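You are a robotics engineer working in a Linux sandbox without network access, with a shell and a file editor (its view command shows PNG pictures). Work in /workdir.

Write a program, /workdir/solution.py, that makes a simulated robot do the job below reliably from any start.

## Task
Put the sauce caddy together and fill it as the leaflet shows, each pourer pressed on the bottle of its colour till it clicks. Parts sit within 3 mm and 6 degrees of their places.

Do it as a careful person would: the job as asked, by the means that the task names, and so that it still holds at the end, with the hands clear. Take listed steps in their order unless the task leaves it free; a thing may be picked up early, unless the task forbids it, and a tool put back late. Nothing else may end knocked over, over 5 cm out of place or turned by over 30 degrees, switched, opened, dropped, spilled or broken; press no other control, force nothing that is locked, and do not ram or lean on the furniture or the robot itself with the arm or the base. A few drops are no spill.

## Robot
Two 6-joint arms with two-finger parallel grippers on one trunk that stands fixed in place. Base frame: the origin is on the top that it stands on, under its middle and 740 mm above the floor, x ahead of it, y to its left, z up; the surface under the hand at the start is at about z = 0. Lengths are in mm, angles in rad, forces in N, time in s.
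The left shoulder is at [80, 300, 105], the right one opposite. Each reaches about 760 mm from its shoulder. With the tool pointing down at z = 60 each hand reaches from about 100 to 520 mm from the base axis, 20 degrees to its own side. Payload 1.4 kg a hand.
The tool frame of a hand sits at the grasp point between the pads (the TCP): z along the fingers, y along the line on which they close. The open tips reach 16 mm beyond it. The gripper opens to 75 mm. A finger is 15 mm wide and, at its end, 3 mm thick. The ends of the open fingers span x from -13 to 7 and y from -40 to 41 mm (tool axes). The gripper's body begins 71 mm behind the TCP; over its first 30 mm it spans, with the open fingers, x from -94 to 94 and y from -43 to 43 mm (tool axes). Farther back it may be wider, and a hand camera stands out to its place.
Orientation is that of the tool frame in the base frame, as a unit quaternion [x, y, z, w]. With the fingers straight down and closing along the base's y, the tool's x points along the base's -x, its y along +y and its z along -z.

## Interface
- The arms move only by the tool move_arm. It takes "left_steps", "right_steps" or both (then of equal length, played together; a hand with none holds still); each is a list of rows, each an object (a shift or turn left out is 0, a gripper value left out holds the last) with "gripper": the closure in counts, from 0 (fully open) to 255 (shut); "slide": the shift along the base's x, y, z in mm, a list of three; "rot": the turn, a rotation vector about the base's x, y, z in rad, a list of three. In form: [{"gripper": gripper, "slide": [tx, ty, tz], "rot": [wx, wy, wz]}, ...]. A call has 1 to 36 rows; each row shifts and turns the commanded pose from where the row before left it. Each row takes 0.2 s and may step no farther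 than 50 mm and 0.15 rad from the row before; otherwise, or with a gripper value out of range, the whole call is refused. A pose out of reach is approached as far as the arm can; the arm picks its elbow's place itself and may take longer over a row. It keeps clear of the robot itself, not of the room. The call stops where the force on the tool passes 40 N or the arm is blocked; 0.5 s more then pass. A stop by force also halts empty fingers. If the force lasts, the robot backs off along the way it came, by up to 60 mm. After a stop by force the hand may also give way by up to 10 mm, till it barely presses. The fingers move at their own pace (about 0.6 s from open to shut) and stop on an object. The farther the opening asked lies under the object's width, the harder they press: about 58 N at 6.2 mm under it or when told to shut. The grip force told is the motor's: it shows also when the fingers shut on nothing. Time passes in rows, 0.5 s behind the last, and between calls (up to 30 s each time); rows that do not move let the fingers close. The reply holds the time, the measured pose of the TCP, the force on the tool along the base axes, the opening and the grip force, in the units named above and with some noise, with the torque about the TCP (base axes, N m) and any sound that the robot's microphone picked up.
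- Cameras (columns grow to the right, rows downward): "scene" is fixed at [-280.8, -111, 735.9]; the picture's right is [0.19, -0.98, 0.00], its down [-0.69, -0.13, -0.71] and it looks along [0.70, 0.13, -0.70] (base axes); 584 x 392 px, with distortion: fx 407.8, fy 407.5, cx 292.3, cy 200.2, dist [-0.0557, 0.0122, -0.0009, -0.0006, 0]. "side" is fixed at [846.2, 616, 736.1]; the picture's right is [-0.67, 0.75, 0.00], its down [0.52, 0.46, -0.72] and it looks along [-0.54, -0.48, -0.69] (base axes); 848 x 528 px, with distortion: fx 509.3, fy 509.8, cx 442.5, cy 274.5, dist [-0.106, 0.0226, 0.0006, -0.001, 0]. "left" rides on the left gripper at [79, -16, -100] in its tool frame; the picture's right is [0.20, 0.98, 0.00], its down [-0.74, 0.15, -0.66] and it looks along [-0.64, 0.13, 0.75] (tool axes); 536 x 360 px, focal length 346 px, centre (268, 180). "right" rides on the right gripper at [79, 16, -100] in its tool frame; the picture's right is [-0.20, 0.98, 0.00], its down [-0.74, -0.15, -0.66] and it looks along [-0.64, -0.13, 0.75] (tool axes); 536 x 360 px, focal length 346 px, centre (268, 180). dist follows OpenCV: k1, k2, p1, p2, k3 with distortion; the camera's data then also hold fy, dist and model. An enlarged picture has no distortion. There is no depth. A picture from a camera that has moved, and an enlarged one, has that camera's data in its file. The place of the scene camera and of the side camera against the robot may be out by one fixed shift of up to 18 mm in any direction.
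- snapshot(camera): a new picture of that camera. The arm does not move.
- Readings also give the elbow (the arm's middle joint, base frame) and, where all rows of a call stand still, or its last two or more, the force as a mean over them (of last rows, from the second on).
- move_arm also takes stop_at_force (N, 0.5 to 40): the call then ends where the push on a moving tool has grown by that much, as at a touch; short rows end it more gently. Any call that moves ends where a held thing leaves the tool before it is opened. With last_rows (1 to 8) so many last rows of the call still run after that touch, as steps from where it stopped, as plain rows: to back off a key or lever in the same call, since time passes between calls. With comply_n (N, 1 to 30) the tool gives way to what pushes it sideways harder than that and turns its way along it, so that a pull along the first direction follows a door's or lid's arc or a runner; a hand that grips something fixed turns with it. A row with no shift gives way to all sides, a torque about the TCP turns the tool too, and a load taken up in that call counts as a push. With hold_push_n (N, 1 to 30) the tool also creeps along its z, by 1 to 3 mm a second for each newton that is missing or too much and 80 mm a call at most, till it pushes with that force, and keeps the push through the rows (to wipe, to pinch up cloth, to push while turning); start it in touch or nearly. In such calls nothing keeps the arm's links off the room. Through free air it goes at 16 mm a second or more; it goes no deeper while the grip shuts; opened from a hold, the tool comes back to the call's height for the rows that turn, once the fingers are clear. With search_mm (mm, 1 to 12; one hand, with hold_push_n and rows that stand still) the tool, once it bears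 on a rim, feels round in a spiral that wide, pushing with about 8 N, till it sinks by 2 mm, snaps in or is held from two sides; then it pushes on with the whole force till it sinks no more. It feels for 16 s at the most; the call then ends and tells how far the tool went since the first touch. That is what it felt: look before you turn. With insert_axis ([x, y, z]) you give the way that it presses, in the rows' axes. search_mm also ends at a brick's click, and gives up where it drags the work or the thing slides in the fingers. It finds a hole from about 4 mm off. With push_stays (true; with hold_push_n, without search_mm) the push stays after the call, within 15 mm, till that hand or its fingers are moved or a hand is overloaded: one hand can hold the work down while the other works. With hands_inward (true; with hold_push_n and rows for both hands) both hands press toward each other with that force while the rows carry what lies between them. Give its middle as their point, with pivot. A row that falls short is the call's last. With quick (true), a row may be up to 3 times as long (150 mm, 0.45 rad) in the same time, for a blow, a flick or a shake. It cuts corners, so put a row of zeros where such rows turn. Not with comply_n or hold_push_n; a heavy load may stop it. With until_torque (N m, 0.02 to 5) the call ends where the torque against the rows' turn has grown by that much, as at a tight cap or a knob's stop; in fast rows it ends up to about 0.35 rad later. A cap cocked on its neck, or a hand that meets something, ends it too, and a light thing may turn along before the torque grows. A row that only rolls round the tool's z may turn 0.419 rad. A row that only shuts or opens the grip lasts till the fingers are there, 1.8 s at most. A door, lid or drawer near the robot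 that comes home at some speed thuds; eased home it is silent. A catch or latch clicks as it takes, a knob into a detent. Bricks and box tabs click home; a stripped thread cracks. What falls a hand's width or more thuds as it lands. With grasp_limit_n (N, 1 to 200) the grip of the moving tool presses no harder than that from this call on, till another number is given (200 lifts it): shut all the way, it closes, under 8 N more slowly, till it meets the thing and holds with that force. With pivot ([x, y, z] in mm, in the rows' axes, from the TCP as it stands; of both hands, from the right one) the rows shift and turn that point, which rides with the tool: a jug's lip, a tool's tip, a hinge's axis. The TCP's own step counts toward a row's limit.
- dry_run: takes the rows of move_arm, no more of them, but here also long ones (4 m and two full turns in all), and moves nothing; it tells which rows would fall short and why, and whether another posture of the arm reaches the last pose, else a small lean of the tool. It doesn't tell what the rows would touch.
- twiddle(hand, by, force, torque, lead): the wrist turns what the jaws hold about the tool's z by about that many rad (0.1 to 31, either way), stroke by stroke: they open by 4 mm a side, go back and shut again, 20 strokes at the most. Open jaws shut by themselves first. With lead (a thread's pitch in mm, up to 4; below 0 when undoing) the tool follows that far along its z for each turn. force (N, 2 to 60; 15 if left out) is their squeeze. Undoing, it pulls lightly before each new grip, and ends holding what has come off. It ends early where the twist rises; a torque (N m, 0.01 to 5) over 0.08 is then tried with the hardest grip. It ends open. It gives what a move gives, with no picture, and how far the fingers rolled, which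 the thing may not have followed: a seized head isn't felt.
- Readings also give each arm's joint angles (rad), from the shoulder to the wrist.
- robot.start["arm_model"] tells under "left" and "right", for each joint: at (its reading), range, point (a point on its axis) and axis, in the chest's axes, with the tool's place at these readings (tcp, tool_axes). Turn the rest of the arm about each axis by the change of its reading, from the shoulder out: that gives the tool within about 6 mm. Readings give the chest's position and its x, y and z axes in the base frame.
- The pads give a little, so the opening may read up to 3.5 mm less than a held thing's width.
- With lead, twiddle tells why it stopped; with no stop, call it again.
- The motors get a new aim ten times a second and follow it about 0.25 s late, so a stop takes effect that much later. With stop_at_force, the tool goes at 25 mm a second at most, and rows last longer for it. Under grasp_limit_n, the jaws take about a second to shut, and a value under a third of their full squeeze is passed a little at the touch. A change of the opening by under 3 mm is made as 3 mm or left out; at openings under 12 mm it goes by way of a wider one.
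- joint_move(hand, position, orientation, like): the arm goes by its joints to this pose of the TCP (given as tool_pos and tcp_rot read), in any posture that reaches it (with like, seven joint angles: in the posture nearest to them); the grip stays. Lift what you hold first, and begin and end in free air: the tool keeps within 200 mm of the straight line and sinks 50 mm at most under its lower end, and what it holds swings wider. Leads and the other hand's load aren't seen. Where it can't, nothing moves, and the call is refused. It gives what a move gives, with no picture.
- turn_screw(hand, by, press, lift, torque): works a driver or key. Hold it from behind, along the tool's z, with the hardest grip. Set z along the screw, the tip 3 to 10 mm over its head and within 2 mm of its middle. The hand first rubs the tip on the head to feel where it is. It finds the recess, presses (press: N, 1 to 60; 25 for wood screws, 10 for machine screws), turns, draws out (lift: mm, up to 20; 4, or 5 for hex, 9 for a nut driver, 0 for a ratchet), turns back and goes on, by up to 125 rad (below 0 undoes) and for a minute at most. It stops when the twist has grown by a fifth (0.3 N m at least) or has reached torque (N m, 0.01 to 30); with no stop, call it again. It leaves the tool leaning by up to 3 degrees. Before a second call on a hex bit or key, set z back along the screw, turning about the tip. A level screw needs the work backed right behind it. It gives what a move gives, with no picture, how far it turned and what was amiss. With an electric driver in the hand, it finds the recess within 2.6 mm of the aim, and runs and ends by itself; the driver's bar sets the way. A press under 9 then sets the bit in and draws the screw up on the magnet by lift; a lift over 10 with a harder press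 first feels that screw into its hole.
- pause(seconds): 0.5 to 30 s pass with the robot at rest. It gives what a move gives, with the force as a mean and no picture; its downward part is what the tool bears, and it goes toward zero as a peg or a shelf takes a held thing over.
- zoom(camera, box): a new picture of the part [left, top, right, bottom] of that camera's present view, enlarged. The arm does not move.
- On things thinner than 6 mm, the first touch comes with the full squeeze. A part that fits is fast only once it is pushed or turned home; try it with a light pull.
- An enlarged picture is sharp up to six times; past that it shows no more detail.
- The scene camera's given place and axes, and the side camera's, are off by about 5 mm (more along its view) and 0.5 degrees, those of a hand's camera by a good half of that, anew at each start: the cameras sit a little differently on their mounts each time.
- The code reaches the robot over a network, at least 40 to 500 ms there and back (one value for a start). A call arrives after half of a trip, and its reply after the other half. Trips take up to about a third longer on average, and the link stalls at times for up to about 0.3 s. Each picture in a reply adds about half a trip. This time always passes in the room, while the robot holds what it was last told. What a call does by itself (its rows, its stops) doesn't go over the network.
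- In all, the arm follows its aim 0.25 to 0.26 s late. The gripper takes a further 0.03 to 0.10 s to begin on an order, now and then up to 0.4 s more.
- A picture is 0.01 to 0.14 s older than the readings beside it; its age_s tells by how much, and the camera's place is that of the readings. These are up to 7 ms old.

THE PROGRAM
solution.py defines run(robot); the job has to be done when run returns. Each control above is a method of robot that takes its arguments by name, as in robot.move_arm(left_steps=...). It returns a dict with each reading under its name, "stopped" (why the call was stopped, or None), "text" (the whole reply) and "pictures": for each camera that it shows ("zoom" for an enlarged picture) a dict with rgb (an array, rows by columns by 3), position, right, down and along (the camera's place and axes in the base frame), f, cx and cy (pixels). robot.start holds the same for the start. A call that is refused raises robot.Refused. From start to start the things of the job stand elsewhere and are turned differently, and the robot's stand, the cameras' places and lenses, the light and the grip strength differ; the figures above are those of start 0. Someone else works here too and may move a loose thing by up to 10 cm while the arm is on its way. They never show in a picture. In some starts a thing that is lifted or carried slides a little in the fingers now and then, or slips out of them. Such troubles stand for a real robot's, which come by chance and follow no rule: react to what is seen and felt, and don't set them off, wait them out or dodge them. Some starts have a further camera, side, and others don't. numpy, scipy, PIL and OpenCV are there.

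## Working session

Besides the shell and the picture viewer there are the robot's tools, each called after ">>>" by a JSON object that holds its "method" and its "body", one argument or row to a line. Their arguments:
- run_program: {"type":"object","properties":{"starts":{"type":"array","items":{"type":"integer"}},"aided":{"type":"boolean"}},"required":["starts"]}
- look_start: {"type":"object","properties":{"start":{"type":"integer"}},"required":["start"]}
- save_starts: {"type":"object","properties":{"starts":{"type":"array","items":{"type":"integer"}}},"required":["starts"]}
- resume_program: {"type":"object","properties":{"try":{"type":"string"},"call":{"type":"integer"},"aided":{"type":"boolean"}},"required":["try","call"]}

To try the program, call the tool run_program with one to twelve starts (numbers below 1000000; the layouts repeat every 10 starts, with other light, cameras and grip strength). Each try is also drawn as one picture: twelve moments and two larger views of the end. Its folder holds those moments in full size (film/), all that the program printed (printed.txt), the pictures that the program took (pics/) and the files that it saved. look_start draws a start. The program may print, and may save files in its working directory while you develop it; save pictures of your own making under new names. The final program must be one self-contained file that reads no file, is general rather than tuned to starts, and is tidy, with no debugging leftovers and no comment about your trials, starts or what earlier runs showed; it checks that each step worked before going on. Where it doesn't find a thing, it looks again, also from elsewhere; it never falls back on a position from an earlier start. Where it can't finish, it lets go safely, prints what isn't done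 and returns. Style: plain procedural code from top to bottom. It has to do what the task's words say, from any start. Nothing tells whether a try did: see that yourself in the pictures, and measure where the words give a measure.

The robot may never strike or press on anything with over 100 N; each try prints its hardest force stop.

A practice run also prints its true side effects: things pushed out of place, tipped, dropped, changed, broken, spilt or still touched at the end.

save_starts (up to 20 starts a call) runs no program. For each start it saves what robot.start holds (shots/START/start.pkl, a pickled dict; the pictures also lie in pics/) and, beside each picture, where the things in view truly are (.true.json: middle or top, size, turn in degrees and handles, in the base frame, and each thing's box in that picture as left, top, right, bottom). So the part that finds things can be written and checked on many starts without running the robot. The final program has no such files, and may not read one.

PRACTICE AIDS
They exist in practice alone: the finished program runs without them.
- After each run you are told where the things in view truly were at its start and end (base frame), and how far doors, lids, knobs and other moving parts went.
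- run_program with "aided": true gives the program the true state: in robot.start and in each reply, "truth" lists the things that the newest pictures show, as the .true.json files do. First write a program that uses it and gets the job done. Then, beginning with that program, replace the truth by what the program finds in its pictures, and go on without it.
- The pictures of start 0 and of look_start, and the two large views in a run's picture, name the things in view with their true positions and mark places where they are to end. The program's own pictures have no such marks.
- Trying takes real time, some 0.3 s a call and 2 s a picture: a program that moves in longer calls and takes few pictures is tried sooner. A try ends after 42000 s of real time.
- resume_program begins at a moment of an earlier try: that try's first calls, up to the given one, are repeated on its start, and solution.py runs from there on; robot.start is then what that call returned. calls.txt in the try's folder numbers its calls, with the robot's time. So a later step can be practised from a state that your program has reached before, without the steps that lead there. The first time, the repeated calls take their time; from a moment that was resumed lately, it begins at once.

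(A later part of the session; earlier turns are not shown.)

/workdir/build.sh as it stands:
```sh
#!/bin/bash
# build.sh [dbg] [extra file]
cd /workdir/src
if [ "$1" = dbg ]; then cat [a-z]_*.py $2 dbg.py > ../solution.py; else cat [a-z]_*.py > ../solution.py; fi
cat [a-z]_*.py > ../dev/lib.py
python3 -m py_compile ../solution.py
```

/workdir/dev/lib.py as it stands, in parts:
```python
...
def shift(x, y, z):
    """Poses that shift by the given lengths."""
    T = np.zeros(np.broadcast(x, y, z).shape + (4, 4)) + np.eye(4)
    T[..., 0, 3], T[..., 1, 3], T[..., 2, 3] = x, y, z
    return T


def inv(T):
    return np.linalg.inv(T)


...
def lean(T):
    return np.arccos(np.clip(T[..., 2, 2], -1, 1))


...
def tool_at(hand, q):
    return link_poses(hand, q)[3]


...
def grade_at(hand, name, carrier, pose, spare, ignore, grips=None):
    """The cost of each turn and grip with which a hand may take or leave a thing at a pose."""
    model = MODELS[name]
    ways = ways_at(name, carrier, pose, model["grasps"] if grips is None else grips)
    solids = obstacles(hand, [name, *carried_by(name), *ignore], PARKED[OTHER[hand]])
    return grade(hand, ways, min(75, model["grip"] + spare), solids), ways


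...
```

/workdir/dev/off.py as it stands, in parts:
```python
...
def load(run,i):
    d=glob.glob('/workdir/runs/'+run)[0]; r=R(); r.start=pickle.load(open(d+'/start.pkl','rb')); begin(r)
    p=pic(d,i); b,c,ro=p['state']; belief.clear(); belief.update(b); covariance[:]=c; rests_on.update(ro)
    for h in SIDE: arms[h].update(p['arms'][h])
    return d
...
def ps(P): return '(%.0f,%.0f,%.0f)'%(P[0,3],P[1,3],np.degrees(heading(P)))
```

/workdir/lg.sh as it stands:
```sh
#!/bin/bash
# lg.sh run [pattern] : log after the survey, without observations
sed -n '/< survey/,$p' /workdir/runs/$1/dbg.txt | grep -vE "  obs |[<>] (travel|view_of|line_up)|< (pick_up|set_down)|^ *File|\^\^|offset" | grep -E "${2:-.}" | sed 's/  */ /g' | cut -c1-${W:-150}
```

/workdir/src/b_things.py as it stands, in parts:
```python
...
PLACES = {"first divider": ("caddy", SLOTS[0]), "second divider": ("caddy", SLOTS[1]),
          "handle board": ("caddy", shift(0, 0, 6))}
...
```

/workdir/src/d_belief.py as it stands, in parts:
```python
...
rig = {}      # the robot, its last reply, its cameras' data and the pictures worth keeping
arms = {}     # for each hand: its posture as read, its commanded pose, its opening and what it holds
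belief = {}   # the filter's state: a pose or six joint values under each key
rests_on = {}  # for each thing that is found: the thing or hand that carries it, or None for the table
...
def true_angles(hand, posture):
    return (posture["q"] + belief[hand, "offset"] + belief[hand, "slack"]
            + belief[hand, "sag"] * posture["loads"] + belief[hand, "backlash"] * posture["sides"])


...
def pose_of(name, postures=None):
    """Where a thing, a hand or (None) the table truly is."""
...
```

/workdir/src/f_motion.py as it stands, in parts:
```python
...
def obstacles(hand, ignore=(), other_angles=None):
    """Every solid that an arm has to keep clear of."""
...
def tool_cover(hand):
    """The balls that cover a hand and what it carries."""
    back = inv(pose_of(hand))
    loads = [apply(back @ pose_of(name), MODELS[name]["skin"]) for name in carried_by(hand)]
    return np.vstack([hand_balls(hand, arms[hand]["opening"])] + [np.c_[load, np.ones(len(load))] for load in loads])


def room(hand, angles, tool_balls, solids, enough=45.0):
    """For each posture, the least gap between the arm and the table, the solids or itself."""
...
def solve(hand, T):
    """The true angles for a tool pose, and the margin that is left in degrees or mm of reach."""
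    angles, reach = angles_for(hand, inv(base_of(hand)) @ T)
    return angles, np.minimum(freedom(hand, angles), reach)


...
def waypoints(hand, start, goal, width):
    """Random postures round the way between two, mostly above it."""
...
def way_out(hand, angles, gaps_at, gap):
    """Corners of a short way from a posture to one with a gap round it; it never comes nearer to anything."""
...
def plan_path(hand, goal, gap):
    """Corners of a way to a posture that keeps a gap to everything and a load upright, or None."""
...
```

```bash
cd /workdir && tail -40 runs/015_start51/dbg.txt | cut -c1-200; echo; ./lg.sh 015_start42 | head -150
```

```text
1270   obs 466 scene caddy OK sup 0.85 d2 1 n 422 step [ 0.1 -0.1  0.1  0.  -0.  -0.1] sig [0.4 0.4 0.3]
1270   obs 465 right caddy OK sup 0.85 d2 2 n 125 step [ 0.1 -0.5  0.   0.  -0.  -0. ] sig [0.4 0.4 0.3]
1270   obs 467 side pepper shaker OK sup 0.80 d2 10 n 102 step [-2.8 -1.2  0.   0.  -0.  -0. ] sig [1.1 1.1 0.3]
1270   obs 465 right pepper shaker OK sup 0.86 d2 5 n 99 step [ 0.7  0.3  0.2 -0.   0.1 -0. ] sig [0.4 0.5 0.3]
1270 placed pepper shaker [-1.6 -1.4  0.   0.   0.   0. ]
1270 < set_down None cpu 0.3
1270    truth pepper shaker err [-0.4 -3.4  0.3]  tilt 0
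1270    truth caddy err [-0.4 -4.1  0.2] yaw -0.4 tilt 0
1270 Traceback (most recent call last):
  File "solution.py", line 1941, in run
    try: _run(robot)
         ~~~~^^^^^^^
  File "solution.py", line 1871, in run
    keep_trying(lambda: misplacement(name) < (1 if name in POURERS else 0.6), lambda: advance(name))
    ~~~~~~~~~~~^^^^^^^^^^^^^^^^^^^^^^^^^^^^^^^^^^^^^^^^^^^^^^^^^^^^^^^^^^^^^^^^^^^^^^^^^^^^^^^^^^^^^
  File "solution.py", line 1856, in keep_trying
    raise RuntimeError("gave up")
RuntimeError: gave up

1270    truth leaflet err [  4.1 -16.9   0. ] yaw 1.3 tilt 0
1270    truth caddy err [-0.4 -4.1  0.2] yaw -0.4 tilt 0
1270    truth holder err [ 0.4 -3.8 -0.7] yaw -0.4 tilt 0
1270    truth first divider err [-0.2 -4.5  0.2] yaw 179.4 tilt 0
1270    truth second divider err [-0.7 -4.2  0.1] yaw 179.4 tilt 0
1270    truth handle board err [ 1.  -3.8  0.1] yaw 179.6 tilt 0
1270    truth red bottle err [ 1.  -3.7 -0.5]  tilt 0
1270    truth blue bottle err [ 0.3 -4.  -0.6]  tilt 0
1270    truth yellow bottle err [ 0.3 -3.5 -0.8]  tilt 0
1270    truth red pourer err [ 0.9 -3.5  2.3]  tilt 0
1270    truth blue pourer err [ 0.4 -4.   2.4]  tilt 0
1270    truth yellow pourer err [ 0.5 -3.3  2.3]  tilt 0
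1270    truth toothpick pot err [-1.1 -4.7 -0.2]  tilt 0
1270    truth pepper shaker err [-0.4 -3.4  0.3]  tilt 0
1270    truth chilli pot err [ 0.4 -4.3  0.4]  tilt 0
1270 cpu 161
1270 left offset [-0.83, 0.75, -2.36, 3.34, -0.13, 2.06] sag [0.0, 0.04, 0.28, 0.26, 2.16, 0.01] backlash [-0.06, 0.0, -0.01, 0.01, 0.07, 0.0] slack [0.06, 0.02, -0.02, -0.02, -0.02, 0.01] eye [ 1.5 -
1270 right offset [1.28, 0.44, -0.66, -0.27, 0.94, 0.08] sag [0.0, 0.05, 0.17, 0.41, 2.03, -0.01] backlash [-0.04, 0.0, -0.0, -0.0, -0.03, -0.0] slack [-0.05, 0.04, 0.05, 0.03, 0.04, 0.02] eye [-0.3 -
1270 stand [ 6.3 -2.5 -2.3 -0.3 -1.  -0.8]
1270 scene [-3.2  2.8 -5.5  0.2  0.2  0. ]
1270 side [ 5.6  9.9 -3.7  0.1  0.2 -0.1]

 148 < survey None cpu 41.0
 148 CALLS 30
 148 > choose_holder_pose
 148 < choose_holder_pose cpu 0.0
 148 > choose_caddy_pose
 148 < choose_caddy_pose cpu 5.0
 148 plan first divider left cost 0.3 tilt 10 [-22. 0. 33.]
 148 > pick_up first divider left
 190 gripped first divider width 5.2 force 52.9
 191 > lead_in first divider caddy
 225 lowered first divider h 4.0 F [-3. 2.4 -0.3]
 225 < lead_in None cpu 1.2
 225 truth first divider err [-5.3 0.4 0.2] yaw -179.7 tilt 1
 225 truth caddy err [-5.4 -0.6 0.2] yaw 0.2 tilt 0
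 225 > set_down first divider caddy
 227 seated first divider F [-1.6 0.2 2.6] [0.7 1.1 0.2 0.2 0.2 0.2]
 231 placed first divider [ 0.4 -0.2 -0.3 -0.2 -0.1 -0. ]
 231 truth first divider err [-5.6 -1.2 -0.1] yaw -179.7 tilt 0
 231 truth caddy err [-5.3 -1. 0.2] yaw 0.3 tilt 0
 231 plan second divider left cost 0.4 tilt 10 [-22. 0. 33.]
 231 > pick_up second divider left
 253 gripped second divider width 5.2 force 53.4
 255 > lead_in second divider caddy
 287 lowered second divider h 4.1 F [ 0. -0.7 1.6]
 287 < lead_in None cpu 1.3
 287 truth second divider err [-5.7 1. 0.3] yaw -179.6 tilt 0
 287 truth caddy err [-5.4 -0.8 0.2] yaw 0.3 tilt 0
 287 > set_down second divider caddy
 288 STOPPED stopped in row 3 (left hand): touch
 288 seated second divider F [-2.2 1.4 -0.6] [ 0.9 0.8 0.3 0.2 -0.1 0.1]
 292 placed second divider [-0.1 -0.1 0. -0.2 0. -0.1]
 292 truth second divider err [-5.3 -0.2 0.2] yaw -179.9 tilt 0
 292 truth caddy err [-6. -0.4 0.3] yaw 0.2 tilt 0
 292 plan handle board left cost 0.6 tilt 20 [-37. 0. 95.]
 292 > pick_up handle board left
 312 gripped handle board width 5.2 force 53.0
 314 > lead_in handle board caddy
 345 lowered handle board h 4.0 F [0. 0. 0.5]
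 345 < lead_in None cpu 1.4
 345 truth handle board err [-5.2 -0.7 1.3] yaw -179.6 tilt 0
 345 truth caddy err [-6.1 -0.5 0.3] yaw 0.2 tilt 0
 345 > set_down handle board caddy
 347 STOPPED stopped in row 3 (left hand): touch
 347 seated handle board F [-1.1 0.6 -0.6] [-0. -0.3 0.8 0. -0.1 0.1]
 351 placed handle board [-0.3 0. 0.3 -0.1 0.1 0.1]
 351 truth handle board err [-5. -0.9 0.6] yaw -179.7 tilt 0
 351 truth caddy err [-6. -0.3 0.3] yaw 0.2 tilt 0
 351 plan red bottle left cost 0.7 tilt 10 [ 0. 0. 64.]
 351 > pick_up red bottle left
 371 gripped red bottle width 42.7 force 37.1
 372 > lead_in red bottle caddy
 415 lowered red bottle h 6.3 F [ 0. -0.1 -0.8]
 415 < lead_in None cpu 1.5
 415 truth red bottle err [-6. -1.3 -0. ] tilt 0
 415 truth caddy err [-6.1 -0.4 0.3] yaw 0.2 tilt 0
 415 > set_down red bottle caddy
 420 STOPPED stopped in row 2 (left hand): touch
 420 seated red bottle F [-1.3 1.5 -0.4] [-0.2 -0.1 -0.3 -0.3 0.1 -0. ]
 424 placed red bottle [-1.7 -0.4 -0. 0. -0. 0. ]
 424 truth red bottle err [-5.4 0.3 -0.4] tilt 0
 424 truth caddy err [-6.1 -0.2 0.3] yaw 0.3 tilt 0
 424 plan blue bottle left cost 1.0 tilt 0 [ 0. 0. 64.]
 424 > pick_up blue bottle left
 447 gripped blue bottle width 42.8 force 36.2
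 449 > lead_in blue bottle caddy
 484 lowered blue bottle h 5.4 F [ 0.7 0.2 -0.7]
 484 < lead_in None cpu 1.5
 484 truth blue bottle err [-6.3 -0.6 -0. ] tilt 0
 484 truth caddy err [-6. -0.4 0.3] yaw 0.2 tilt 0
 484 > set_down blue bottle caddy
 492 seated blue bottle F [-0.3 0.9 -1.4] [ 0.1 0.4 0.5 -0.1 0.1 -0.1]
 495 placed blue bottle [-1.3 0.2 -0. -0. -0. 0. ]
 495 truth blue bottle err [-5. -0.2 -0.5] tilt 0
 495 truth caddy err [-6. -0.4 0.3] yaw 0.2 tilt 0
 495 plan yellow bottle left cost 0.7 tilt 10 [ 0. 0. 64.]
 495 > pick_up yellow bottle left
 521 gripped yellow bottle width 42.7 force 37.1
 522 > lead_in yellow bottle caddy
 568 lowered yellow bottle h 4.0 F [-1.3 0.3 -0.8]
 568 < lead_in None cpu 1.5
 568 truth yellow bottle err [-5.9 0. -0.6] tilt 1
 568 truth caddy err [-6.1 -0.4 0.3] yaw 0.2 tilt 0
 568 > set_down yellow bottle caddy
 572 seated yellow bottle F [-0.6 -1. -1.5] [-1. 0.4 0.7 0. 0.1 0.1]
 576 placed yellow bottle [-1.6 0.4 -0. -0. -0. -0. ]
 576 truth yellow bottle err [-5.2 0.2 -0.5] tilt 0
 576 truth caddy err [-6. -0.4 0.3] yaw 0.2 tilt 0
 576 plan red pourer left cost 0.8 tilt 20 [ 0. 0. 19.]
 576 > pick_up red pourer left
 597 gripped red pourer width 27.5 force 53.9
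 598 > lead_in red pourer red bottle
 614 lowered red pourer h 4.1 F [ 0.5 -1.5 1.1]
 614 < lead_in None cpu 1.1
 614 truth red pourer err [-5.6 -1.6 2.9] tilt 1
 614 truth red bottle err [-5.4 1. -0.5] tilt 0
 614 > set_down red pourer red bottle
 614 > press_on red pourer red bottle
 615 press 0 off [-0.2 -1.9 1.9 -0.6 -0. -0.3] F [-0.7 0.9 3.1]
 617 press 2 off [-0.1 -2.4 1.8 -1. -0.3 -0.2] F [ 0.7 -1.1 8. ]
 618 press 5 off [ 0.5 -2.9 1.3 -1.5 -0.3 -0.2] F [ 1.2 -1.2 12.2]
 619 press 8 off [ 0.6 -3.4 0.5 -2.3 -0.8 -0.2] F [-0.4 -0.3 15.6]
 621 KEY heard snap
 621 press 10 off [ 0.5 -3.1 -0.4 -2.4 -0.7 -0.2] F [-0.3 0. 18.9]
 622 ease 5 off [ 0.8 -1.8 0.2 -2.1 -0.5 -0. ] F [-2.8 0.2 7.5]
 624 ease 2 off [ 0.3 -0.2 1. -1.6 -0.5 -0.1] F [-2.1 -0.3 0.2]
 624 < press_on None cpu 0.0
 624 seated red pourer F [-2.1 -0.3 0.2] [ 0.3 0.3 1. 0.4 -1.6 -0.1]
 627 placed red pourer [ 0.1 0. 1.8 0.1 0.2 -0. ]
 627 truth red pourer err [-5. 1.1 3.5] tilt 0
 627 truth red bottle err [-5. 1.3 -0.5] tilt 0
 627 plan red bottle left cost 0.8 tilt 10 [ 0. 0. 64.]
 627 > pick_up red bottle left
 644 gripped red bottle width 42.7 force 35.8
 646 > set_down red bottle caddy
 650 seated red bottle F [ 1.2 -0.1 1.6] [ 0.1 0.1 0.2 -0.1 0. -0.1]
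 654 placed red bottle [-1. 0.2 -0. 0. -0. 0. ]
 654 truth red bottle err [-5. 1.8 -0.5] tilt 0
 654 truth caddy err [-5.9 -0.5 0.2] yaw 0.3 tilt 0
 654 plan blue pourer left cost 0.7 tilt 10 [ 0. 0. 19.]
 654 > pick_up blue pourer left
 679 gripped blue pourer width 27.6 force 53.5
 680 > lead_in blue pourer blue bottle
 719 STOPPED stopped in row 3 (left hand): touch
 719 lowered blue pourer h 11.1 F [-1.4 0.1 -0.3]
 741 STOPPED stopped in row 3 (left hand): touch
 741 lowered blue pourer h 10.9 F [-0.8 1.2 -0.9]
 766 STOPPED stopped in row 3 (left hand): touch
 766 lowered blue pourer h 11.7 F [-0.8 -1.2 -0.5]
 792 STOPPED stopped in row 3 (left hand): touch
 792 lowered blue pourer h 11.3 F [-0.6 1.3 -0.3]
 818 STOPPED stopped in row 3 (left hand): touch
 818 lowered blue pourer h 9.9 F [-1.8 1.2 -0.5]
 842 STOPPED stopped in row 3 (left hand): touch
 842 lowered blue pourer h 11.8 F [-1.2 0. -0.2]
 866 STOPPED stopped in row 3 (left hand): touch
 866 lowered blue pourer h 12.4 F [ 0.5 0.2 -0.1]
 895 STOPPED stopped in row 3 (left hand): touch
 895 lowered blue pourer h 12.0 F [-1.5 0.7 0. ]
 896 SETBACK the blue pourer does not go in
 896 > recover
 898 < recover None cpu 1.9
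 898 > lead_in blue pourer blue bottle
 933 STOPPED stopped in row 3 (left hand): touch
 933 lowered blue pourer h 11.7 F [-0.4 0.9 0.3]
 954 STOPPED stopped in row 3 (left hand): touch
 954 lowered blue pourer h 11.9 F [ 0.6 -1.6 0.5]
 973 STOPPED stopped in row 3 (left hand): touch
 973 lowered blue pourer h 13.2 F [-0.2 0.3 -0.5]
 994 STOPPED stopped in row 3 (left hand): touch
 994 lowered blue pourer h 12.0 F [-0.6 1.3 0.2]
```

```bash
cd /workdir && cat dev/off.py dev/show.py dev/crop.py; ls runs/015_start42 | grep -v '^p[0-9]' ; ls runs/015_start42/film; nproc; free -g; df -h /workdir
```

```text
# offline replay helpers
import pickle,glob,re,cv2,numpy as np,lib
from lib import *
np.set_printoptions(precision=2,suppress=True,linewidth=200)
TN={'red bottle': 'soy bottle', 'blue bottle': 'vinegar bottle', 'yellow bottle': 'oil bottle', 'holder': 'divider holder', 'first divider': 'divider', 'second divider': 'divider'}
class R: pass
def pic(d,i):
    p=pickle.load(open(d+'/p%03d.pkl'%i,'rb')); p['rgb']=np.ascontiguousarray(cv2.imdecode(p['rgb'],1)[:,:,::-1]); return p
def load(run,i):
    d=glob.glob('/workdir/runs/'+run)[0]; r=R(); r.start=pickle.load(open(d+'/start.pkl','rb')); begin(r)
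    p=pic(d,i); b,c,ro=p['state']; belief.clear(); belief.update(b); covariance[:]=c; rests_on.update(ro)
    for h in SIDE: arms[h].update(p['arms'][h])
    return d
def truth(s,name):
    for f in glob.glob('/workdir/shots/%d/pics/*.true.json'%(s%10))+glob.glob('/workdir/shots/%d/pics/*.true.json'%(s%10+10)):
        import json; j=json.load(open(f)); j=j if isinstance(j,list) else j.get('things',j)
        for t in j:
            if t['name']==TN.get(name,name): return np.array(t['centre'],float)
def survey_pics(run):
    d=glob.glob('/workdir/runs/'+run)[0]; t=open(d+'/dbg.txt').read()
    n=int(re.search(r'try (\d+) ',t[t.index('> search red bottle'):]).group(1)); f=int(re.search(r'obs (\d+) ',t[t.index('> calibrate'):]).group(1))
    load(run,n); forget('red bottle'); return [pic(d,i) for i in range(f-2*len(rig['fixed']),n)]
def truth_all(s):
    import json; out=[]
    for f in glob.glob('/workdir/shots/%d/pics/*.true.json'%(s%10))+glob.glob('/workdir/shots/%d/pics/*.true.json'%(s%10+10)):
        j=json.load(open(f)); out+=j if isinstance(j,list) else j.get('things',j)
    return {t['name']:t for t in out}
def world(s):
    r=R(); r.start=pickle.load(open('/workdir/shots/%d/start.pkl'%s,'rb')); begin(r); rig['unknown']=[]; T=truth_all(s)
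    for h in SIDE:
        for e in JOINT_ERRORS: belief[h,e]=np.zeros(6)
        arms[h].update(posture_of(h,PARKED[h],0))
    for n in ['leaflet','caddy','holder']+SMALL:
        t=T[TN.get(n,n)]; P=shift(*t['centre'][:2],0)@rot(Z,np.radians(t['yaw'])); put(n,None,P,on_table(1))
    for b,p in IN_HOLDER.items(): put(b,'holder',p,on_table(1))
def ps(P): return '(%.0f,%.0f,%.0f)'%(P[0,3],P[1,3],np.degrees(heading(P)))
# show.py run ids... : pictures with the fitted outlines
import sys,pickle,cv2,numpy as np,glob
d=glob.glob('/workdir/runs/'+sys.argv[1])[0]; M=[]
f=open(d+'/marks.pkl','rb')
try:
    while True: M.append(pickle.load(f))
except Exception: pass
ims=[]; a=sys.argv[2:]; W=int(a.pop(0)[1:]) if a[0][0]=='w' else 536; bare=a[0]=='bare' and a.pop(0)
for i in map(int,a):
    p=pickle.load(open(d+'/p%03d.pkl'%i,'rb')); im=cv2.imdecode(p['rgb'],1); im=np.clip(255*(im/255.)**.75,0,255).astype('u1'); k=W/im.shape[1]
    im=cv2.resize(im,None,fx=k,fy=k,interpolation=cv2.INTER_AREA if k<1 else cv2.INTER_CUBIC)
    for n,m in ({m[1]:m for m in M if m[0]==i} if not bare else {}).items():
        for u,v in ((m[3]+.5)*k).astype(int):
            if 0<=u<im.shape[1] and 0<=v<im.shape[0]: im[v,u]=(0,255,0) if m[2] else (255,0,255)
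    cv2.putText(im,'%d %s'%(i,p['camera']),(3,14),0,.5,(0,255,255)); c=np.zeros((int(W*.675),W,3),'u1'); c[:im.shape[0]]=im[:len(c),:W]; ims.append(c)
n=max(1,min(len(ims),1620//W))
while len(ims)%n: ims.append(ims[0]*0)
cv2.imwrite('/workdir/m.png',np.vstack([np.hstack(ims[i:i+n]) for i in range(0,len(ims),n)]))
# crop.py run name ids... : enlarged crops round the fitted outline of one thing (bare | marked)
import sys,pickle,cv2,numpy as np,glob
d=glob.glob('/workdir/runs/'+sys.argv[1])[0]; name=sys.argv[2]; M=[]
f=open(d+'/marks.pkl','rb')
try:
    while True: M.append(pickle.load(f))
except Exception: pass
ims=[]; S=400 if len(sys.argv)<=11 else 270
for i in map(int,sys.argv[3:]):
    p=pickle.load(open(d+'/p%03d.pkl'%i,'rb')); im=cv2.imdecode(p['rgb'],1); im=np.clip(255*(im/255.)**.75,0,255).astype('u1')
    ms={m[1]:m for m in M if m[0]==i}; px=ms[name][3] if name in ms else np.array([[0,0],im.shape[1::-1]]); c=(px.min(0)+px.max(0))/2; r=max(25,(1.1 if name in ms else 1)*abs(px-c).max()*(1.5 if 'pourer' in name else 1.1)); k=S/2/r
    im=cv2.warpAffine(im,np.array([[k,0,S/2-k*c[0]],[0,k,S/2-k*c[1]]]),(S,S),flags=cv2.INTER_CUBIC)
    for n,m in ms.items():
        for u,v in (m[3]-c)*k+S/2: cv2.circle(im,(int(round(u)),int(round(v))),1,((0,255,0) if n==name else (255,255,0)) if m[2] else (255,0,255),-1)
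    cv2.putText(im,'%d %s'%(i,p['camera']),(3,14),0,.5,(0,255,255)); ims.append(im)
n=min(len(ims),1620//S)
while len(ims)%n: ims.append(ims[0]*0)
cv2.imwrite('/workdir/m.png',np.vstack([np.hstack(ims[i:i+n]) for i in range(0,len(ims),n)]))
calls.txt
dbg.txt
end.pkl
film
film.png
marks.pkl
pics
printed.txt
solution.py
start.pkl
survey.pkl
00_0s.png
01_39s.png
02_98s.png
03_170s.png
04_240s.png
05_340s.png
06_531s.png
07_733s.png
08_902s.png
09_1053s.png
10_1296s.png
11_1446s.png
2
               total        used        free      shared  buff/cache   available
Mem:               3           0           3           0           0           3
Swap:              0           0           0
Filesystem      Size  Used Avail Use% Mounted on
/dev/vda        252G  5.0G   77G   7% /
```

```bash
cd /workdir && ./lg.sh 015_start51 | grep -A200 "plan chilli" | grep -vE "> (pick_up|set_down|lead_in)|< lead" | head -90
```

```text
1100 plan chilli pot right cost 0.8 tilt 0 [ 0. 0. 60.]
1113 gripped chilli pot width 43.2 force 33.1
1126 lowered chilli pot h 5.2 F [-0.7 0.4 0.2]
1126 truth chilli pot err [ 1.4 -5.1 0.4] tilt 0
1126 truth caddy err [-0.3 -4.1 0.1] yaw -0.4 tilt 0
1128 seated chilli pot F [ 1.4 -0.1 1.6] [ 0.3 -0.3 0.2 -0.3 -0.1 -0.3]
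1131 placed chilli pot [-0. -0.9 -0. -0. 0. -0. ]
1131 truth chilli pot err [ 0.2 -4.3 0.2] tilt 0
1131 truth caddy err [-0.4 -4.1 0.1] yaw -0.4 tilt 0
1131 plan pepper shaker right cost 1.7 tilt 20 [ 0. 0. 60.]
1154 gripped pepper shaker width 43.0 force 34.1
1155 SETBACK no way for the pepper shaker
1155 > recover
1165 < recover None cpu 0.9
1165 SETBACK no way for the pepper shaker
1165 > recover
1165 < recover None cpu 0.8
1165 SETBACK no way for the pepper shaker
1165 > recover
1165 < recover None cpu 0.9
1165 SETBACK no way for the pepper shaker
1165 > recover
1165 < recover None cpu 0.9
1165 SETBACK no way for the pepper shaker
1165 > recover
1165 < recover None cpu 0.7
1165 SETBACK no way for the pepper shaker
1165 > recover
1165 < recover None cpu 0.7
1165 SETBACK no way for the pepper shaker
1165 > recover
1165 < recover None cpu 0.7
1261 lowered pepper shaker h 3.7 F [-3.8 -0.2 -2.1]
1261 truth pepper shaker err [ 1.1 -5. -1. ] tilt 0
1261 truth caddy err [-0.4 -4.1 0.1] yaw -0.4 tilt 0
1267 seated pepper shaker F [-0.6 0.6 -0.5] [ 0.6 -0.4 0.3 0.1 -0. -0.2]
1270 placed pepper shaker [-1.6 -1.4 0. 0. 0. 0. ]
1270 truth pepper shaker err [-0.4 -3.4 0.3] tilt 0
1270 truth caddy err [-0.4 -4.1 0.2] yaw -0.4 tilt 0
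1270 Traceback (most recent call last):
 try: _run(robot)
 keep_trying(lambda: misplacement(name) < (1 if name in POURERS else 0.6), lambda: advance(name))
 raise RuntimeError("gave up")
RuntimeError: gave up
1270 truth leaflet err [ 4.1 -16.9 0. ] yaw 1.3 tilt 0
1270 truth caddy err [-0.4 -4.1 0.2] yaw -0.4 tilt 0
1270 truth holder err [ 0.4 -3.8 -0.7] yaw -0.4 tilt 0
1270 truth first divider err [-0.2 -4.5 0.2] yaw 179.4 tilt 0
1270 truth second divider err [-0.7 -4.2 0.1] yaw 179.4 tilt 0
1270 truth handle board err [ 1. -3.8 0.1] yaw 179.6 tilt 0
1270 truth red bottle err [ 1. -3.7 -0.5] tilt 0
1270 truth blue bottle err [ 0.3 -4. -0.6] tilt 0
1270 truth yellow bottle err [ 0.3 -3.5 -0.8] tilt 0
1270 truth red pourer err [ 0.9 -3.5 2.3] tilt 0
1270 truth blue pourer err [ 0.4 -4. 2.4] tilt 0
1270 truth yellow pourer err [ 0.5 -3.3 2.3] tilt 0
1270 truth toothpick pot err [-1.1 -4.7 -0.2] tilt 0
1270 truth pepper shaker err [-0.4 -3.4 0.3] tilt 0
1270 truth chilli pot err [ 0.4 -4.3 0.4] tilt 0
1270 cpu 161
1270 stand [ 6.3 -2.5 -2.3 -0.3 -1. -0.8]
1270 scene [-3.2 2.8 -5.5 0.2 0.2 0. ]
1270 side [ 5.6 9.9 -3.7 0.1 0.2 -0.1]
```

```bash
cd /workdir && for s in 38 40 42 43 44 46 51; do echo == $s; ./lg.sh 015_start$s "plan .*(bottle|pot|shaker)|seated .*(bottle|pot|shaker)|placed .*(bottle|pot|shaker)" | awk '{ $1=""; printf "%s |", $0; if ($0 ~ /placed/) print ""}' | sed 's/cost [0-9.]* //; s/\[ 0. 0. 6.\.\]//; s/seated [a-z]* [a-z]*//; s/placed [a-z]* [a-z]*/->/; s/ -*0\. -*0\. -*0\. -*0\. *\]/]/' | cut -c1-170; done
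```

```text
== 38
== 40
 plan red bottle left tilt 30  |  F [ 1.1 -0.6 0.9] [-0.5 -0.3 0.1 0.1 -0. -0.1] | -> [-0.2 0.1] |
 plan blue bottle left tilt 10  |  F [ 0. -0.4 2.1] [ 0.4 -0.1 0.4 0. 0. 0.1] | -> [-0.3 -0.9] |
 plan yellow bottle left tilt 10  |  F [ 0. 0.1 -0.8] [ 0.4 -0.1 0.8 -0. -0.1 -0.1] | -> [ 0.1 -1.1] |
 plan red bottle left tilt 30  |  F [ 0.7 -0.7 2.3] [-0. 0.1 0.3 -0. 0. 0. ] | -> [ 0.4 -0.5] |
 plan blue bottle left tilt 20  |  F [1.8 0.3 1. ] [ 0. -0.3 0.2 -0.1 0.2 0.2] | -> [ 1.4 -0.4] |
 plan yellow bottle left tilt 0  |  F [ 4. -0.3 3.2] [-0. 0.4 0.1 -0.3 -0.1 -0. ] | -> [-0.4 -0.] |
 plan chilli pot left tilt 10  |  F [ 0.6 -1.2 0.7] [ 0.6 -0.3 0.9 -0. -0.1 0.3] | -> [-0.1 -0.8] |
 plan pepper shaker left tilt 10  |  F [ 0.3 -1. -0.6] [-0.1 0.4 0.7 0.1 0.4 0.1] | -> [-0.1 0.4] |
 plan toothpick pot left tilt 10  |  F [-1.3 -0.3 -0.3] [-0.2 0. -0.3 0.2 -0.1 -0.1] | -> [-0.3 0.3] |
== 42
 plan red bottle left tilt 10  |  F [-1.3 1.5 -0.4] [-0.2 -0.1 -0.3 -0.3 0.1 -0. ] | -> [-1.7 -0.4] |
 plan blue bottle left tilt 0  |  F [-0.3 0.9 -1.4] [ 0.1 0.4 0.5 -0.1 0.1 -0.1] | -> [-1.3 0.2] |
 plan yellow bottle left tilt 10  |  F [-0.6 -1. -1.5] [-1. 0.4 0.7 0. 0.1 0.1] | -> [-1.6 0.4] |
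 plan red bottle left tilt 10  |  F [ 1.2 -0.1 1.6] [ 0.1 0.1 0.2 -0.1 0. -0.1] | -> [-1. 0.2] |
== 43
 plan drag caddy left ['chilli pot'] [-59.1 202.3 0. -0. 0. 50. ] | plan chilli pot left cost 1.0 tilt 30  |  F [-0.9 2.9 -1.5] [ 0.3 0.7 1.4 0. -0.1 -0.2] | -> [ 0.1 0.7
 plan pepper shaker left tilt 20  |  F [ 2. -1.1 2.1] [ 0.3 -0.4 0.7 0. -0.2 0.1] | -> [ 0.8 -0.1] |
 plan blue bottle right tilt 20  |  F [1.4 1.1 1.1] [-0.1 0.3 0. -0. 0.1 -0.2] | -> [-0.2 0.7] |
 plan red bottle left tilt 10  |  F [1.6 0. 2.4] [ 0.6 -0.6 -0.1 -0.1 -0. 0.2] | -> [-0.3 -0.7] |
 plan blue bottle right tilt 10  |  F [-1.4 -1.6 3.1] [-1.2 -0.1 1.6 0. 0.4 -0.1] | -> [-0.5 -0.3] |
 plan blue bottle left tilt 10  |  F [-0.5 -1.4 0.5] [ 0.6 0.5 -0.4 0.1 0.1 -0. ] | -> [ 0.5 0.5] |
 plan yellow bottle left tilt 10  |  F [ 0.2 -0.4 -1.4] [ 0.2 -0.3 0.5 -0.2 0. 0.5] | -> [-0.2 -0.7] |
 plan yellow bottle left tilt 10  |  F [0.8 0.1 0.2] [-0.5 0.1 0.1 0. 0. -0.1] | -> [-1.3 0.2] |
 plan chilli pot left tilt 30  |  F [-1.5 -0.9 2.2] [ 4.8 -0.9 3. -0.2 -1. 0. ] | -> [ 5.3 -0.4] |
 plan chilli pot left tilt 0  |  F [ 0. -0.3 2.4] [ 0. -0.7 -0.2 -0. -0. 0.2] | -> [-0.1 -1.3] |
 plan pepper shaker left tilt 20  |  F [ 0.2 0.2 -1.1] [ 0.3 0.2 -0. 0. -0. -0.2] | -> [-0.7 -0.1] |
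 plan toothpick pot left tilt 10  |  F [0.4 0. 0. ] [ 0.3 0.3 -0.9 0.2 -0.1 0.2] | -> [-0.7 -0.1] |
== 44
 plan drag caddy right ['yellow bottle'] [-86.8 20.4 0. -0. 0. 13.2] | plan yellow bottle left cost 0.6 tilt 20  |  F [ 0.6 -0.2 1.4] [-0.1 -0.5 1.3 -0. -0. -0.1] | -> [ 
 plan chilli pot right tilt 10  |  F [0.5 1.4 1. ] [-0.5 0.1 1.1 0.3 -0. -0. ] | -> [-1.2 0.2] |
 plan red bottle right tilt 10  |  F [-0.6 1.2 2.6] [ 0.2 -0.3 -0.1 0.1 -0. -0. ] | -> [-0.5 0.5] |
 plan blue bottle right tilt 10  |  F [ 0.6 0.3 -0.7] [ 0.4 0.7 0.1 -0. -0. 0. ] | -> [-0.8 1.8] |
 plan blue bottle right tilt 10  |  F [-1. -1.4 -2. ] [ 1.1 0.1 0.2 0. -0.1 -0.1] | -> [ 2. 0.9] |
 plan blue bottle right tilt 10  |  F [0.4 2.1 1.3] [ 0.5 0.1 0.1 -0. -0.1 0.1] | -> [ 0.6 0.8] |
 plan yellow bottle left tilt 10  |  F [ 0.4 -1. 0.2] [ 0.2 0.1 -0.4 0. 0.1 -0.1] | -> [-0.2 1.] |
 plan red bottle right tilt 10  |  F [-0.4 1.4 3.2] [ 0.4 0.2 -0.4 0.2 -0.1 -0. ] | -> [ 0.6 0.6] |
 plan yellow bottle left tilt 10  |  F [0.4 0.9 0.8] [ 0.2 -0.1 -0.2 0. -0.1 -0.1] | -> [0.3 0.7] |
 plan chilli pot right tilt 0  |  F [0.1 0. 0.3] [ 0.4 0.3 -0.5 0.1 0. -0.1] | -> [-0.3 0.6] |
 plan pepper shaker right tilt 10  |  F [ 0. 0.1 -0.5] [0.2 0.1 0.1 0. 0.1 0. ] | -> [ 0. -0.6] |
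 plan toothpick pot left tilt 10  |  F [ 1.2 -0.2 0.3] [0.1 0.5 0.7 0.1 0. 0. ] | -> [ 0.5 0.8] |
 plan toothpick pot right tilt 10  |  F [2.1 0.6 0.5] [-0.3 -0.1 0.4 0.1 -0. 0. ] | -> [-0.8 0.] |
== 46
 plan red bottle left tilt 0  |  F [-1.5 -0.1 -0.6] [ 0.7 0.7 0. 0.2 -0. 0.2] | -> [ 0.1 1.] |
 plan blue bottle right tilt 10  |  F [0.6 0. 0.8] [-0.3 -0.4 1.1 0.2 0.2 -0.1] | -> [-0.1 -0.6] |
 plan blue bottle left tilt 10  |  F [-1.3 2. 4.7] [-0.9 0.6 1.6 0.3 0.3 0.2] | -> [ 0.4 0.8] |
 plan yellow bottle left tilt 0  |  F [ 0.4 -0.9 -1.6] [ 0.2 0.4 -0.2 0.1 -0.1 0.2] | -> [-0.1 1. -0.1 -0. -0. 0. ] |
 plan chilli pot left tilt 0  |  F [ 2.2 -2. 2.6] [-0.3 0.1 -0.2 0.1 0.1 -0.2] | -> [ 0.1 -0.4] |
 plan pepper shaker left tilt 0  |  F [ 1.8 -0.9 -0.9] [-0. -0.4 -0.4 -0.1 0.1 -0.2] | -> [-0.5 -0.2] |
 plan toothpick pot right tilt 10  |  F [-0.5 -0.3 0.8] [-0.8 -0.3 1.3 -0.1 0.2 0.1] | -> [-1.4 -0.1] |
 plan toothpick pot left tilt 10  |  F [-0.2 -0.1 -1. ] [-0.7 -0.5 -0.5 0.1 0.1 -0.1] | -> [-0.5 -0.] |
== 51
 plan red bottle right tilt 0  |  F [0.9 1.3 3. ] [-0.4 -0.1 0.6 0.4 0. 0.3] | -> [ 1.1 2.2] |
 plan red bottle right tilt 0  |  F [0.2 0.1 0. ] [-0. -0.3 1. -0. -0. 0.3] | -> [ 1. -0.5] |
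 plan blue bottle right tilt 10  |  F [ 0.2 -1. -0.6] [ 0.7 0.2 0.2 0.1 -0. -0.1] | -> [ 1. -0.3] |
 plan yellow bottle left tilt 20  |  F [ 0.3 -0.1 -0.8] [-0.5 -0.2 -0.3 0.2 0.1 -0.1] | -> [-1.6 -0.3] |
 plan red bottle right tilt 0  |  F [-0.7 -0.1 0.4] [ 0. 0.3 0.3 -0. -0. -0.2] | -> [ 1.2 -0.6] |
 plan blue bottle left tilt 50  |  F [0.4 0.7 0.5] [-0.8 0.1 0. -0. 0.2 0.1] | -> [-0.1 0.5] |
 plan chilli pot right tilt 0  |  F [ 1.4 -0.1 1.6] [ 0.3 -0.3 0.2 -0.3 -0.1 -0.3] | -> [-0. -0.9] |
 plan pepper shaker right tilt 20  |  F [-0.6 0.6 -0.5] [ 0.6 -0.4 0.3 0.1 -0. -0.2] | -> [-1.6 -1.4] |
```

```bash
cd /workdir && head -c 1500 runs/015_start42/calls.txt; echo; sed -n 700,706p runs/015_start42/calls.txt | cut -c1-400; ls runs/010_start21; sed -n 1,60p runs/010_start21/solution.py | cut -c1-200
```

```text
1 1.3 s move_arm
2 5.5 s move_arm
3 6.8 s move_arm
4 10.4 s move_arm
5 10.9 s zoom
6 11.5 s zoom
7 13.5 s zoom
8 14.2 s zoom
9 16.8 s zoom
10 17.5 s zoom
11 18.6 s zoom
12 19.3 s zoom
13 20.0 s zoom
14 20.6 s zoom
15 25.3 s move_arm
16 25.8 s snapshot
17 28.5 s move_arm
18 28.9 s snapshot
19 32.1 s move_arm
20 32.5 s snapshot
21 35.2 s move_arm
22 35.7 s snapshot
23 39.2 s move_arm
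24 39.7 s snapshot
25 42.4 s move_arm
26 42.9 s snapshot
27 46.8 s move_arm
28 47.2 s snapshot
29 50.9 s move_arm
30 51.3 s snapshot
31 55.3 s move_arm
32 55.7 s snapshot
33 60.5 s move_arm
34 64.0 s move_arm
35 64.4 s snapshot
36 67.2 s move_arm
37 67.6 s snapshot
38 71.5 s move_arm
39 72.0 s snapshot
40 75.1 s move_arm
41 75.5 s snapshot
42 79.2 s move_arm
43 79.6 s snapshot
44 82.2 s move_arm
45 82.6 s snapshot
46 86.0 s move_arm
47 86.4 s snapshot
48 89.6 s move_arm
49 90.0 s snapshot
50 93.4 s move_arm
51 93.8 s snapshot
52 98.1 s move_arm
53 115.7 s zoom
54 116.4 s zoom
55 117.0 s zoom
56 117.7 s zoom
57 118.4 s zoom
58 119.0 s zoom
59 119.7 s zoom
60 120.4 s zoom
61 121.1 s zoom
62 121.8 s zoom
63 122.4 s zoom
64 123.1 s zoom
65 129.0 s move_arm
66 129.5 s snapshot
67 132.0 s move_arm
68 132.4 s snapshot
69 139.0 s move_arm
70 144.6 s move_arm
71 145.1 s snapshot
72 147.6 s move_arm
73 148.1 s snapshot
74 169.7 s move_arm
75 176.2 s move_arm
76 176.7 s snapshot
77 177.3 s zoom
78 178.0 s zoom
79 179.7 s move_arm
80 182.4 s move_arm
81 183.7 s move_arm
82 184.8 s move_arm
83 186.0 s move_arm

700 973.2 s move_arm
701 974.3 s move_arm
702 974.8 s snapshot
703 975.5 s zoom
704 976.1 s zoom
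705 977.8 s move_arm
706 978.9 s move_arm
calls.txt
film
film.png
log.pkl
pics
printed.txt
solution.py
import numpy as np
from scipy.spatial.transform import Rotation as Rot
SIDE={'left':1.0,'right':-1.0}
QLO=np.array([-2.583,-1.536,0.035,-1.536,0.035,-2.059]); QHI=np.array([3.019,2.059,3.054,1.536,3.107,2.059])
L1,L2,A2,L4,L6,X6=264.0,252.24,0.2402,74.1,166.1,44.2
def rx(a): c,s=np.cos(a),np.sin(a); return np.array([[1,0,0],[0,c,-s],[0,s,c]])
def ry(a): c,s=np.cos(a),np.sin(a); return np.array([[c,0,s],[0,1,0],[-s,0,c]])
def rz(a): c,s=np.cos(a),np.sin(a); return np.array([[c,-s,0],[s,c,0],[0,0,1]])
def pose(R,p):
    T=np.eye(4); T[:3,:3]=R; T[:3,3]=p; return T
def fk(h,q):
    s=SIDE[h]
    R=rz(-s*q[0]); p=np.array([60,300*s,105.])+R@[20,0,0]
    p=p+R@ry(q[1])@[0,0,L1]
    p=p+R@ry(q[1]+q[2]-A2)@[0,0,L2]
    R=R@ry(q[1]+q[2]+q[3]); p=p+R@[0,0,L4]
    R=R@rx(-s*(q[4]-np.pi/2))@rz(-s*q[5])
    return pose(R,p+R@[X6,0,L6])
def ik(h,T):
    s=SIDE[h]; R=T[:3,:3]
    w=T[:3,3]-R@[X6,0,L6]-[60,300*s,105.]
    a=np.arctan2(w[1],w[0]); M=rz(-a)@R
    b=-np.arcsin(np.clip(M[1,2],-1,1)); p=np.arctan2(M[0,2],M[2,2])%(2*np.pi)
    c=np.arctan2(M[1,0],M[1,1])
    r=np.hypot(w[0],w[1])-20-L4*np.sin(p); z=w[2]-L4*np.cos(p)
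    k=(r*r+z*z-L1*L1-L2*L2)/(2*L1*L2)
    if k>1: return None
    e=np.arccos(k); q2=np.arctan2(r,z)-np.arctan2(L2*np.sin(e),L1+L2*np.cos(e))
    q=np.array([-s*a,q2,e+A2,p-q2-e-A2,np.pi/2-s*b,-s*c])
    return q if (q>QLO).all() and (q<QHI).all() else None
def readT(o,h): return pose(Rot.from_quat(o[h+'_tcp_rot']).as_matrix(),o[h+'_tool_pos'])
def readq(o,h): return np.array(o[h+'_joint angles'])[[0,1,3,4,5,6]]
def diff(A,B): return B[:3,3]-A[:3,3], Rot.from_matrix(B[:3,:3]@A[:3,:3].T).as_rotvec()
def toolR(az,tilt,roll=0): return rz(az)@ry(np.pi-tilt)@rz(roll)
def jrows(h,T0,q1,sp=30,rs=0.1):
    q0=ik(h,T0); n=1
    while True:
        Ts=[T0]+[fk(h,q0+(q1-q0)*(i+1)/n) for i in range(n)]
        D=[diff(a,b) for a,b in zip(Ts,Ts[1:])]
        if all(np.linalg.norm(d)<=sp and np.linalg.norm(w)<=rs for d,w in D): break
        n+=1
    return [{'slide':d.tolist(),'rot':w.tolist()} for d,w in D]
import cv2, pickle, time
np.set_printoptions(precision=2,suppress=True,linewidth=160)
def projd(c,P):
    d=np.array(P,float)-c['position']; z=d@c['along']
    x,y=(d@c['right'])/z,(d@c['down'])/z
    k=1
    if 'dist' in c:
        r2=x*x+y*y; k=1+c['dist'][0]*r2+c['dist'][1]*r2*r2
    return np.array([c['cx']+c['f']*x*k, c['cy']+c['f']*y*k]), z
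class X:
    def __init__(s,robot):
        s.r=robot; s.o=robot.start; s.cmd={h:readT(robot.start,h) for h in SIDE}; s.log=[]
    def rows(s,h,rows,**k):
        for i in range(0,len(rows),36):
            s.o=s.r.move_arm(**{h+'_steps':rows[i:i+36]},**k)
            ex=[x for x in s.o if ' ' in x and not x.startswith('chest') and 'joint angles' not in x and 'joints allow' not in x]
            if s.o['stopped'] or ex: print('  !',s.o['stopped'],[(x,s.o[x]) for x in ex])
    def go(s,h,T,**k):
```

```bash
cd /workdir && cat dev/t18.py; cat dev/t16.py; grep -n "obs" runs/015_start51/dbg.txt | awk '$1 ~ /:115[0-9]|:116[0-9]/' | head -20 | cut -c1-120
```

```text
from off import *
import os,sys,time
for run,name in (('013_start32','pepper shaker'),('013_start29','blue bottle')):
    n=len(glob.glob('/workdir/runs/'+run+'/p*.pkl'))-1; load(run,n); rig['unknown']=[]
    hand=rests_on[name]; carrier,place=PLACES[name]
    costs,ways=grade_at(hand,name,carrier,pose_of(carrier)@place,8,(),inv(belief[name])[None]); k=costs.argmin()
    T=shift(0,0,54)@ways[k,0,0]; q,m=solve(hand,T); q0=true_angles(hand,arms[hand])
    print(hand,costs.min(),q0,q,m,room(hand,np.array([q0,q]),tool_cover(hand),obstacles(hand)),pose_of(hand)[:3,3],T[:3,3])
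    for g in (16,16,16,16): t=time.time(); r=plan_path(hand,q,g); print(r and [tool_at(hand,c)[:3,3].round().tolist() for c in r],r and room(hand,np.array(r),tool_cover(hand),obstacles(hand)),'%.1f'%(time.time()-t))
    nodes=waypoints(hand,q0,q,1.0); print(len(nodes),(room(hand,nodes,tool_cover(hand),obstacles(hand))>16).sum(),(lean(tool_at(hand,nodes)@belief[name])<.4).sum())
from off import *
import sys,time
for s in map(int,sys.argv[1:]):
    world(s); t0=time.time(); H=choose_holder_pose(); t1=time.time(); C=choose_caddy_pose(H); t2=time.time()
    print('L%d'%s,'holder',ps(pose_of('holder')),ps(H),'caddy',ps(pose_of('caddy')),ps(C),'t %.0f %.0f'%(t1-t0,t2-t1))
    for n,P in (('caddy',C),('holder',H)):
        if not np.allclose(P,pose_of(n)): d=best_drag(n,P); print('   drag',n,'%.1f'%d[0],d[1],d[3]); belief[n]=P
    o=[]
    for n,(c,p) in PLACES.items():
        a=best_transfer(n,c,p); b=best_transfer(n,c,p,loose_things()) if a[0]>2 else a
        o.append('%s %.1f%s%s%s'%(n[:3],a[0],'/%.1f'%b[0] if b[0]<a[0]-.5 else '',b[1][0] if b[1] else '-','%.0f'%(180-np.degrees(lean(b[4]))) if b[1] else ''))
        rests_on[n],belief[n]=c,p
    print('   ',' | '.join(o),flush=True)
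1186:1165   obs 369 side caddy OK sup 0.86 d2 0 n 461 step [ 0.1  0.  -0.  -0.   0.   0. ] sig [0.4 0.4 0.3]
1187:1165   obs 371 side caddy OK sup 0.86 d2 1 n 418 step [-0. -0. -0. -0.  0.  0.] sig [0.4 0.3 0.3]
1188:1165   obs 370 side caddy OK sup 0.86 d2 0 n 246 step [ 0. -0. -0. -0.  0.  0.] sig [0.4 0.3 0.3]
1189:1165   obs 363 scene caddy OK sup 0.85 d2 3 n 279 step [-0.2 -0.1 -0.  -0.   0.  -0. ] sig [0.3 0.3 0.3]
1190:1165   obs 362 scene caddy OK sup 0.85 d2 5 n 264 step [-0.4  0.  -0.1 -0.  -0.  -0. ] sig [0.3 0.3 0.3]
1191:1165   obs 364 scene caddy OK sup 0.85 d2 4 n 106 step [ 0.  -0.  -0.  -0.1  0.   0. ] sig [0.3 0.3 0.3]
1192:1165   obs 371 side holder OK sup 0.72 d2 2 n 512 step [-0.3  0.1 -0.   0.   0.  -0. ] sig [0.4 0.4 0.4]
1193:1165   obs 365 scene holder OK sup 0.78 d2 2 n 613 step [ 0.3 -0.  -0.2  0.  -0.  -0. ] sig [0.4 0.3 0.3]
1194:1165   obs 366 scene holder OK sup 0.79 d2 2 n 298 step [ 0.2 -0.1 -0.2  0.  -0.  -0. ] sig [0.3 0.3 0.3]
1195:1165   obs 363 scene holder OK sup 0.71 d2 1 n 222 step [ 0.2 -0.  -0.2 -0.   0.  -0. ] sig [0.3 0.3 0.3]
1196:1165   obs 367 side toothpick pot OK sup 0.81 d2 3 n 182 step [ 0.1  0.3 -0.2 -0.   0.   0. ] sig [0.4 0.4 0.3]
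1197:1165   obs 369 side toothpick pot OK sup 0.81 d2 2 n 184 step [ 0.   0.1 -0.1 -0.  -0.   0. ] sig [0.4 0.3 0.3]
1198:1165   obs 362 scene toothpick pot OK sup 0.78 d2 13 n 118 step [-0.4 -0.4 -0.  -0.   0.   0. ] sig [0.4 0.3 0.4]
1199:1165   obs 368 side toothpick pot OK sup 0.79 d2 1 n 40 step [ 0.1 -0.2 -0.   0.   0.  -0. ] sig [0.3 0.3 0.3]
1206:1165   obs 382 side caddy OK sup 0.86 d2 0 n 461 step [ 0.1  0.  -0.1 -0.   0.   0. ] sig [0.4 0.3 0.3]
1207:1165   obs 384 side caddy OK sup 0.86 d2 1 n 418 step [ 0. -0. -0. -0.  0.  0.] sig [0.4 0.3 0.3]
1208:1165   obs 383 side caddy OK sup 0.86 d2 0 n 246 step [ 0.1 -0.  -0.  -0.   0.   0. ] sig [0.4 0.3 0.3]
1209:1165   obs 376 scene caddy OK sup 0.85 d2 3 n 275 step [-0.1 -0.1  0.  -0.   0.  -0. ] sig [0.3 0.3 0.3]
1210:1165   obs 375 scene caddy OK sup 0.85 d2 5 n 260 step [-0.3 -0.  -0.1 -0.  -0.  -0. ] sig [0.3 0.3 0.3]
1211:1165   obs 377 scene caddy OK sup 0.85 d2 3 n 107 step [ 0.  -0.  -0.  -0.1  0.   0. ] sig [0.3 0.3 0.3]
```

```bash
cd /workdir && ./build.sh dbg && cat > dev/t23.py <<'E'
from off import *
import time
for n in (361,375):
    load('015_start51',n); rig['unknown']=[]
    name='pepper shaker'; hand=rests_on[name]; carrier,place=PLACES[name]
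    if hand is None: hand='right'; continue
    costs,ways=grade_at(hand,name,carrier,pose_of(carrier)@place,8,(),inv(belief[name])[None]); k=costs.argmin()
    T=shift(*(pose_of('caddy')[:2,1]*-8),54)@ways[k,0,0]; q,m=solve(hand,T); q0=true_angles(hand,arms[hand])
    print(hand,costs.min(),q0,q,m,room(hand,np.array([q0,q]),tool_cover(hand),obstacles(hand)),pose_of(hand)[:3,3],T[:3,3])
    cover,solids=tool_cover(hand),obstacles(hand)
    for e in (q0,q):
        w=way_out(hand,e,lambda a:room(hand,a,cover,solids,23),18); print(room(hand,np.array(w),cover,solids))
    for g in (18,12,7): t=time.time(); r=plan_path(hand,q,g); print(r and [tool_at(hand,c)[:3,3].round().tolist() for c in r],r and room(hand,np.array(r),tool_cover(hand),obstacles(hand)),'%.1f'%(time.time()-t))
    nodes=waypoints(hand,q0,q,1.0); print(len(nodes),(room(hand,nodes,tool_cover(hand),obstacles(hand))>16).sum(),(lean(tool_at(hand,nodes)@belief[name])<.4).sum())
for n in rests_on: print(n,ps(pose_of(n)))
E
cd dev && python3 t23.py; grep -nE "^11[3-6][0-9] [<>]" ../runs/015_start51/dbg.txt | head -30
```

```text
right 1.4910468122010074 [ 1.12  0.81  0.84  1.41  1.88 -1.88] [0.23 0.42 1.47 1.3  1.23 1.51] 13.436052582553083 [45.   11.89] [361.98  92.96 116.36] [ 397.59 -130.67  119.78]
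[45.]
[11.89 24.76]
None None 2.6
None None 2.3
[[357.0, 103.0, 109.0], [210.0, -127.0, 90.0], [228.0, -213.0, 145.0], [380.0, -166.0, 136.0], [395.0, -121.0, 112.0]] [45.   36.06 45.   16.24 11.89] 1.9
317 123 211
leaflet (518,-377,-177)
caddy (381,-97,26)
holder (733,-113,166)
first divider (355,-110,115)
second divider (408,-84,115)
handle board (382,-97,26)
red bottle (315,-95,146)
blue bottle (369,-70,-64)
yellow bottle (422,-47,76)
red pourer (315,-95,-24)
blue pourer (369,-70,116)
yellow pourer (422,-46,56)
toothpick pot (70,-106,-0)
pepper shaker (361,92,170)
chilli pot (340,-149,-74)
1171:1131 < set_down None cpu 0.3
1175:1131 > pick_up pepper shaker right
1176:1133 > travel right
1177:1144 < travel True cpu 0.1
1180:1155 < pick_up None cpu 0.2
1181:1155 > lead_in pepper shaker caddy
1182:1155 > travel right
1183:1155 < travel False cpu 8.1
1185:1155 > recover
1200:1165 < recover None cpu 0.9
1201:1165 > lead_in pepper shaker caddy
1202:1165 > travel right
1203:1165 < travel False cpu 6.7
1205:1165 > recover
1220:1165 < recover None cpu 0.8
1221:1165 > lead_in pepper shaker caddy
1222:1165 > travel right
1223:1165 < travel False cpu 5.8
1225:1165 > recover
1240:1165 < recover None cpu 0.9
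1241:1165 > lead_in pepper shaker caddy
1242:1165 > travel right
1243:1165 < travel False cpu 7.0
1245:1165 > recover
1260:1165 < recover None cpu 0.9
1261:1165 > lead_in pepper shaker caddy
1262:1165 > travel right
1263:1165 < travel False cpu 6.6
1265:1165 > recover
1280:1165 < recover None cpu 0.7
```

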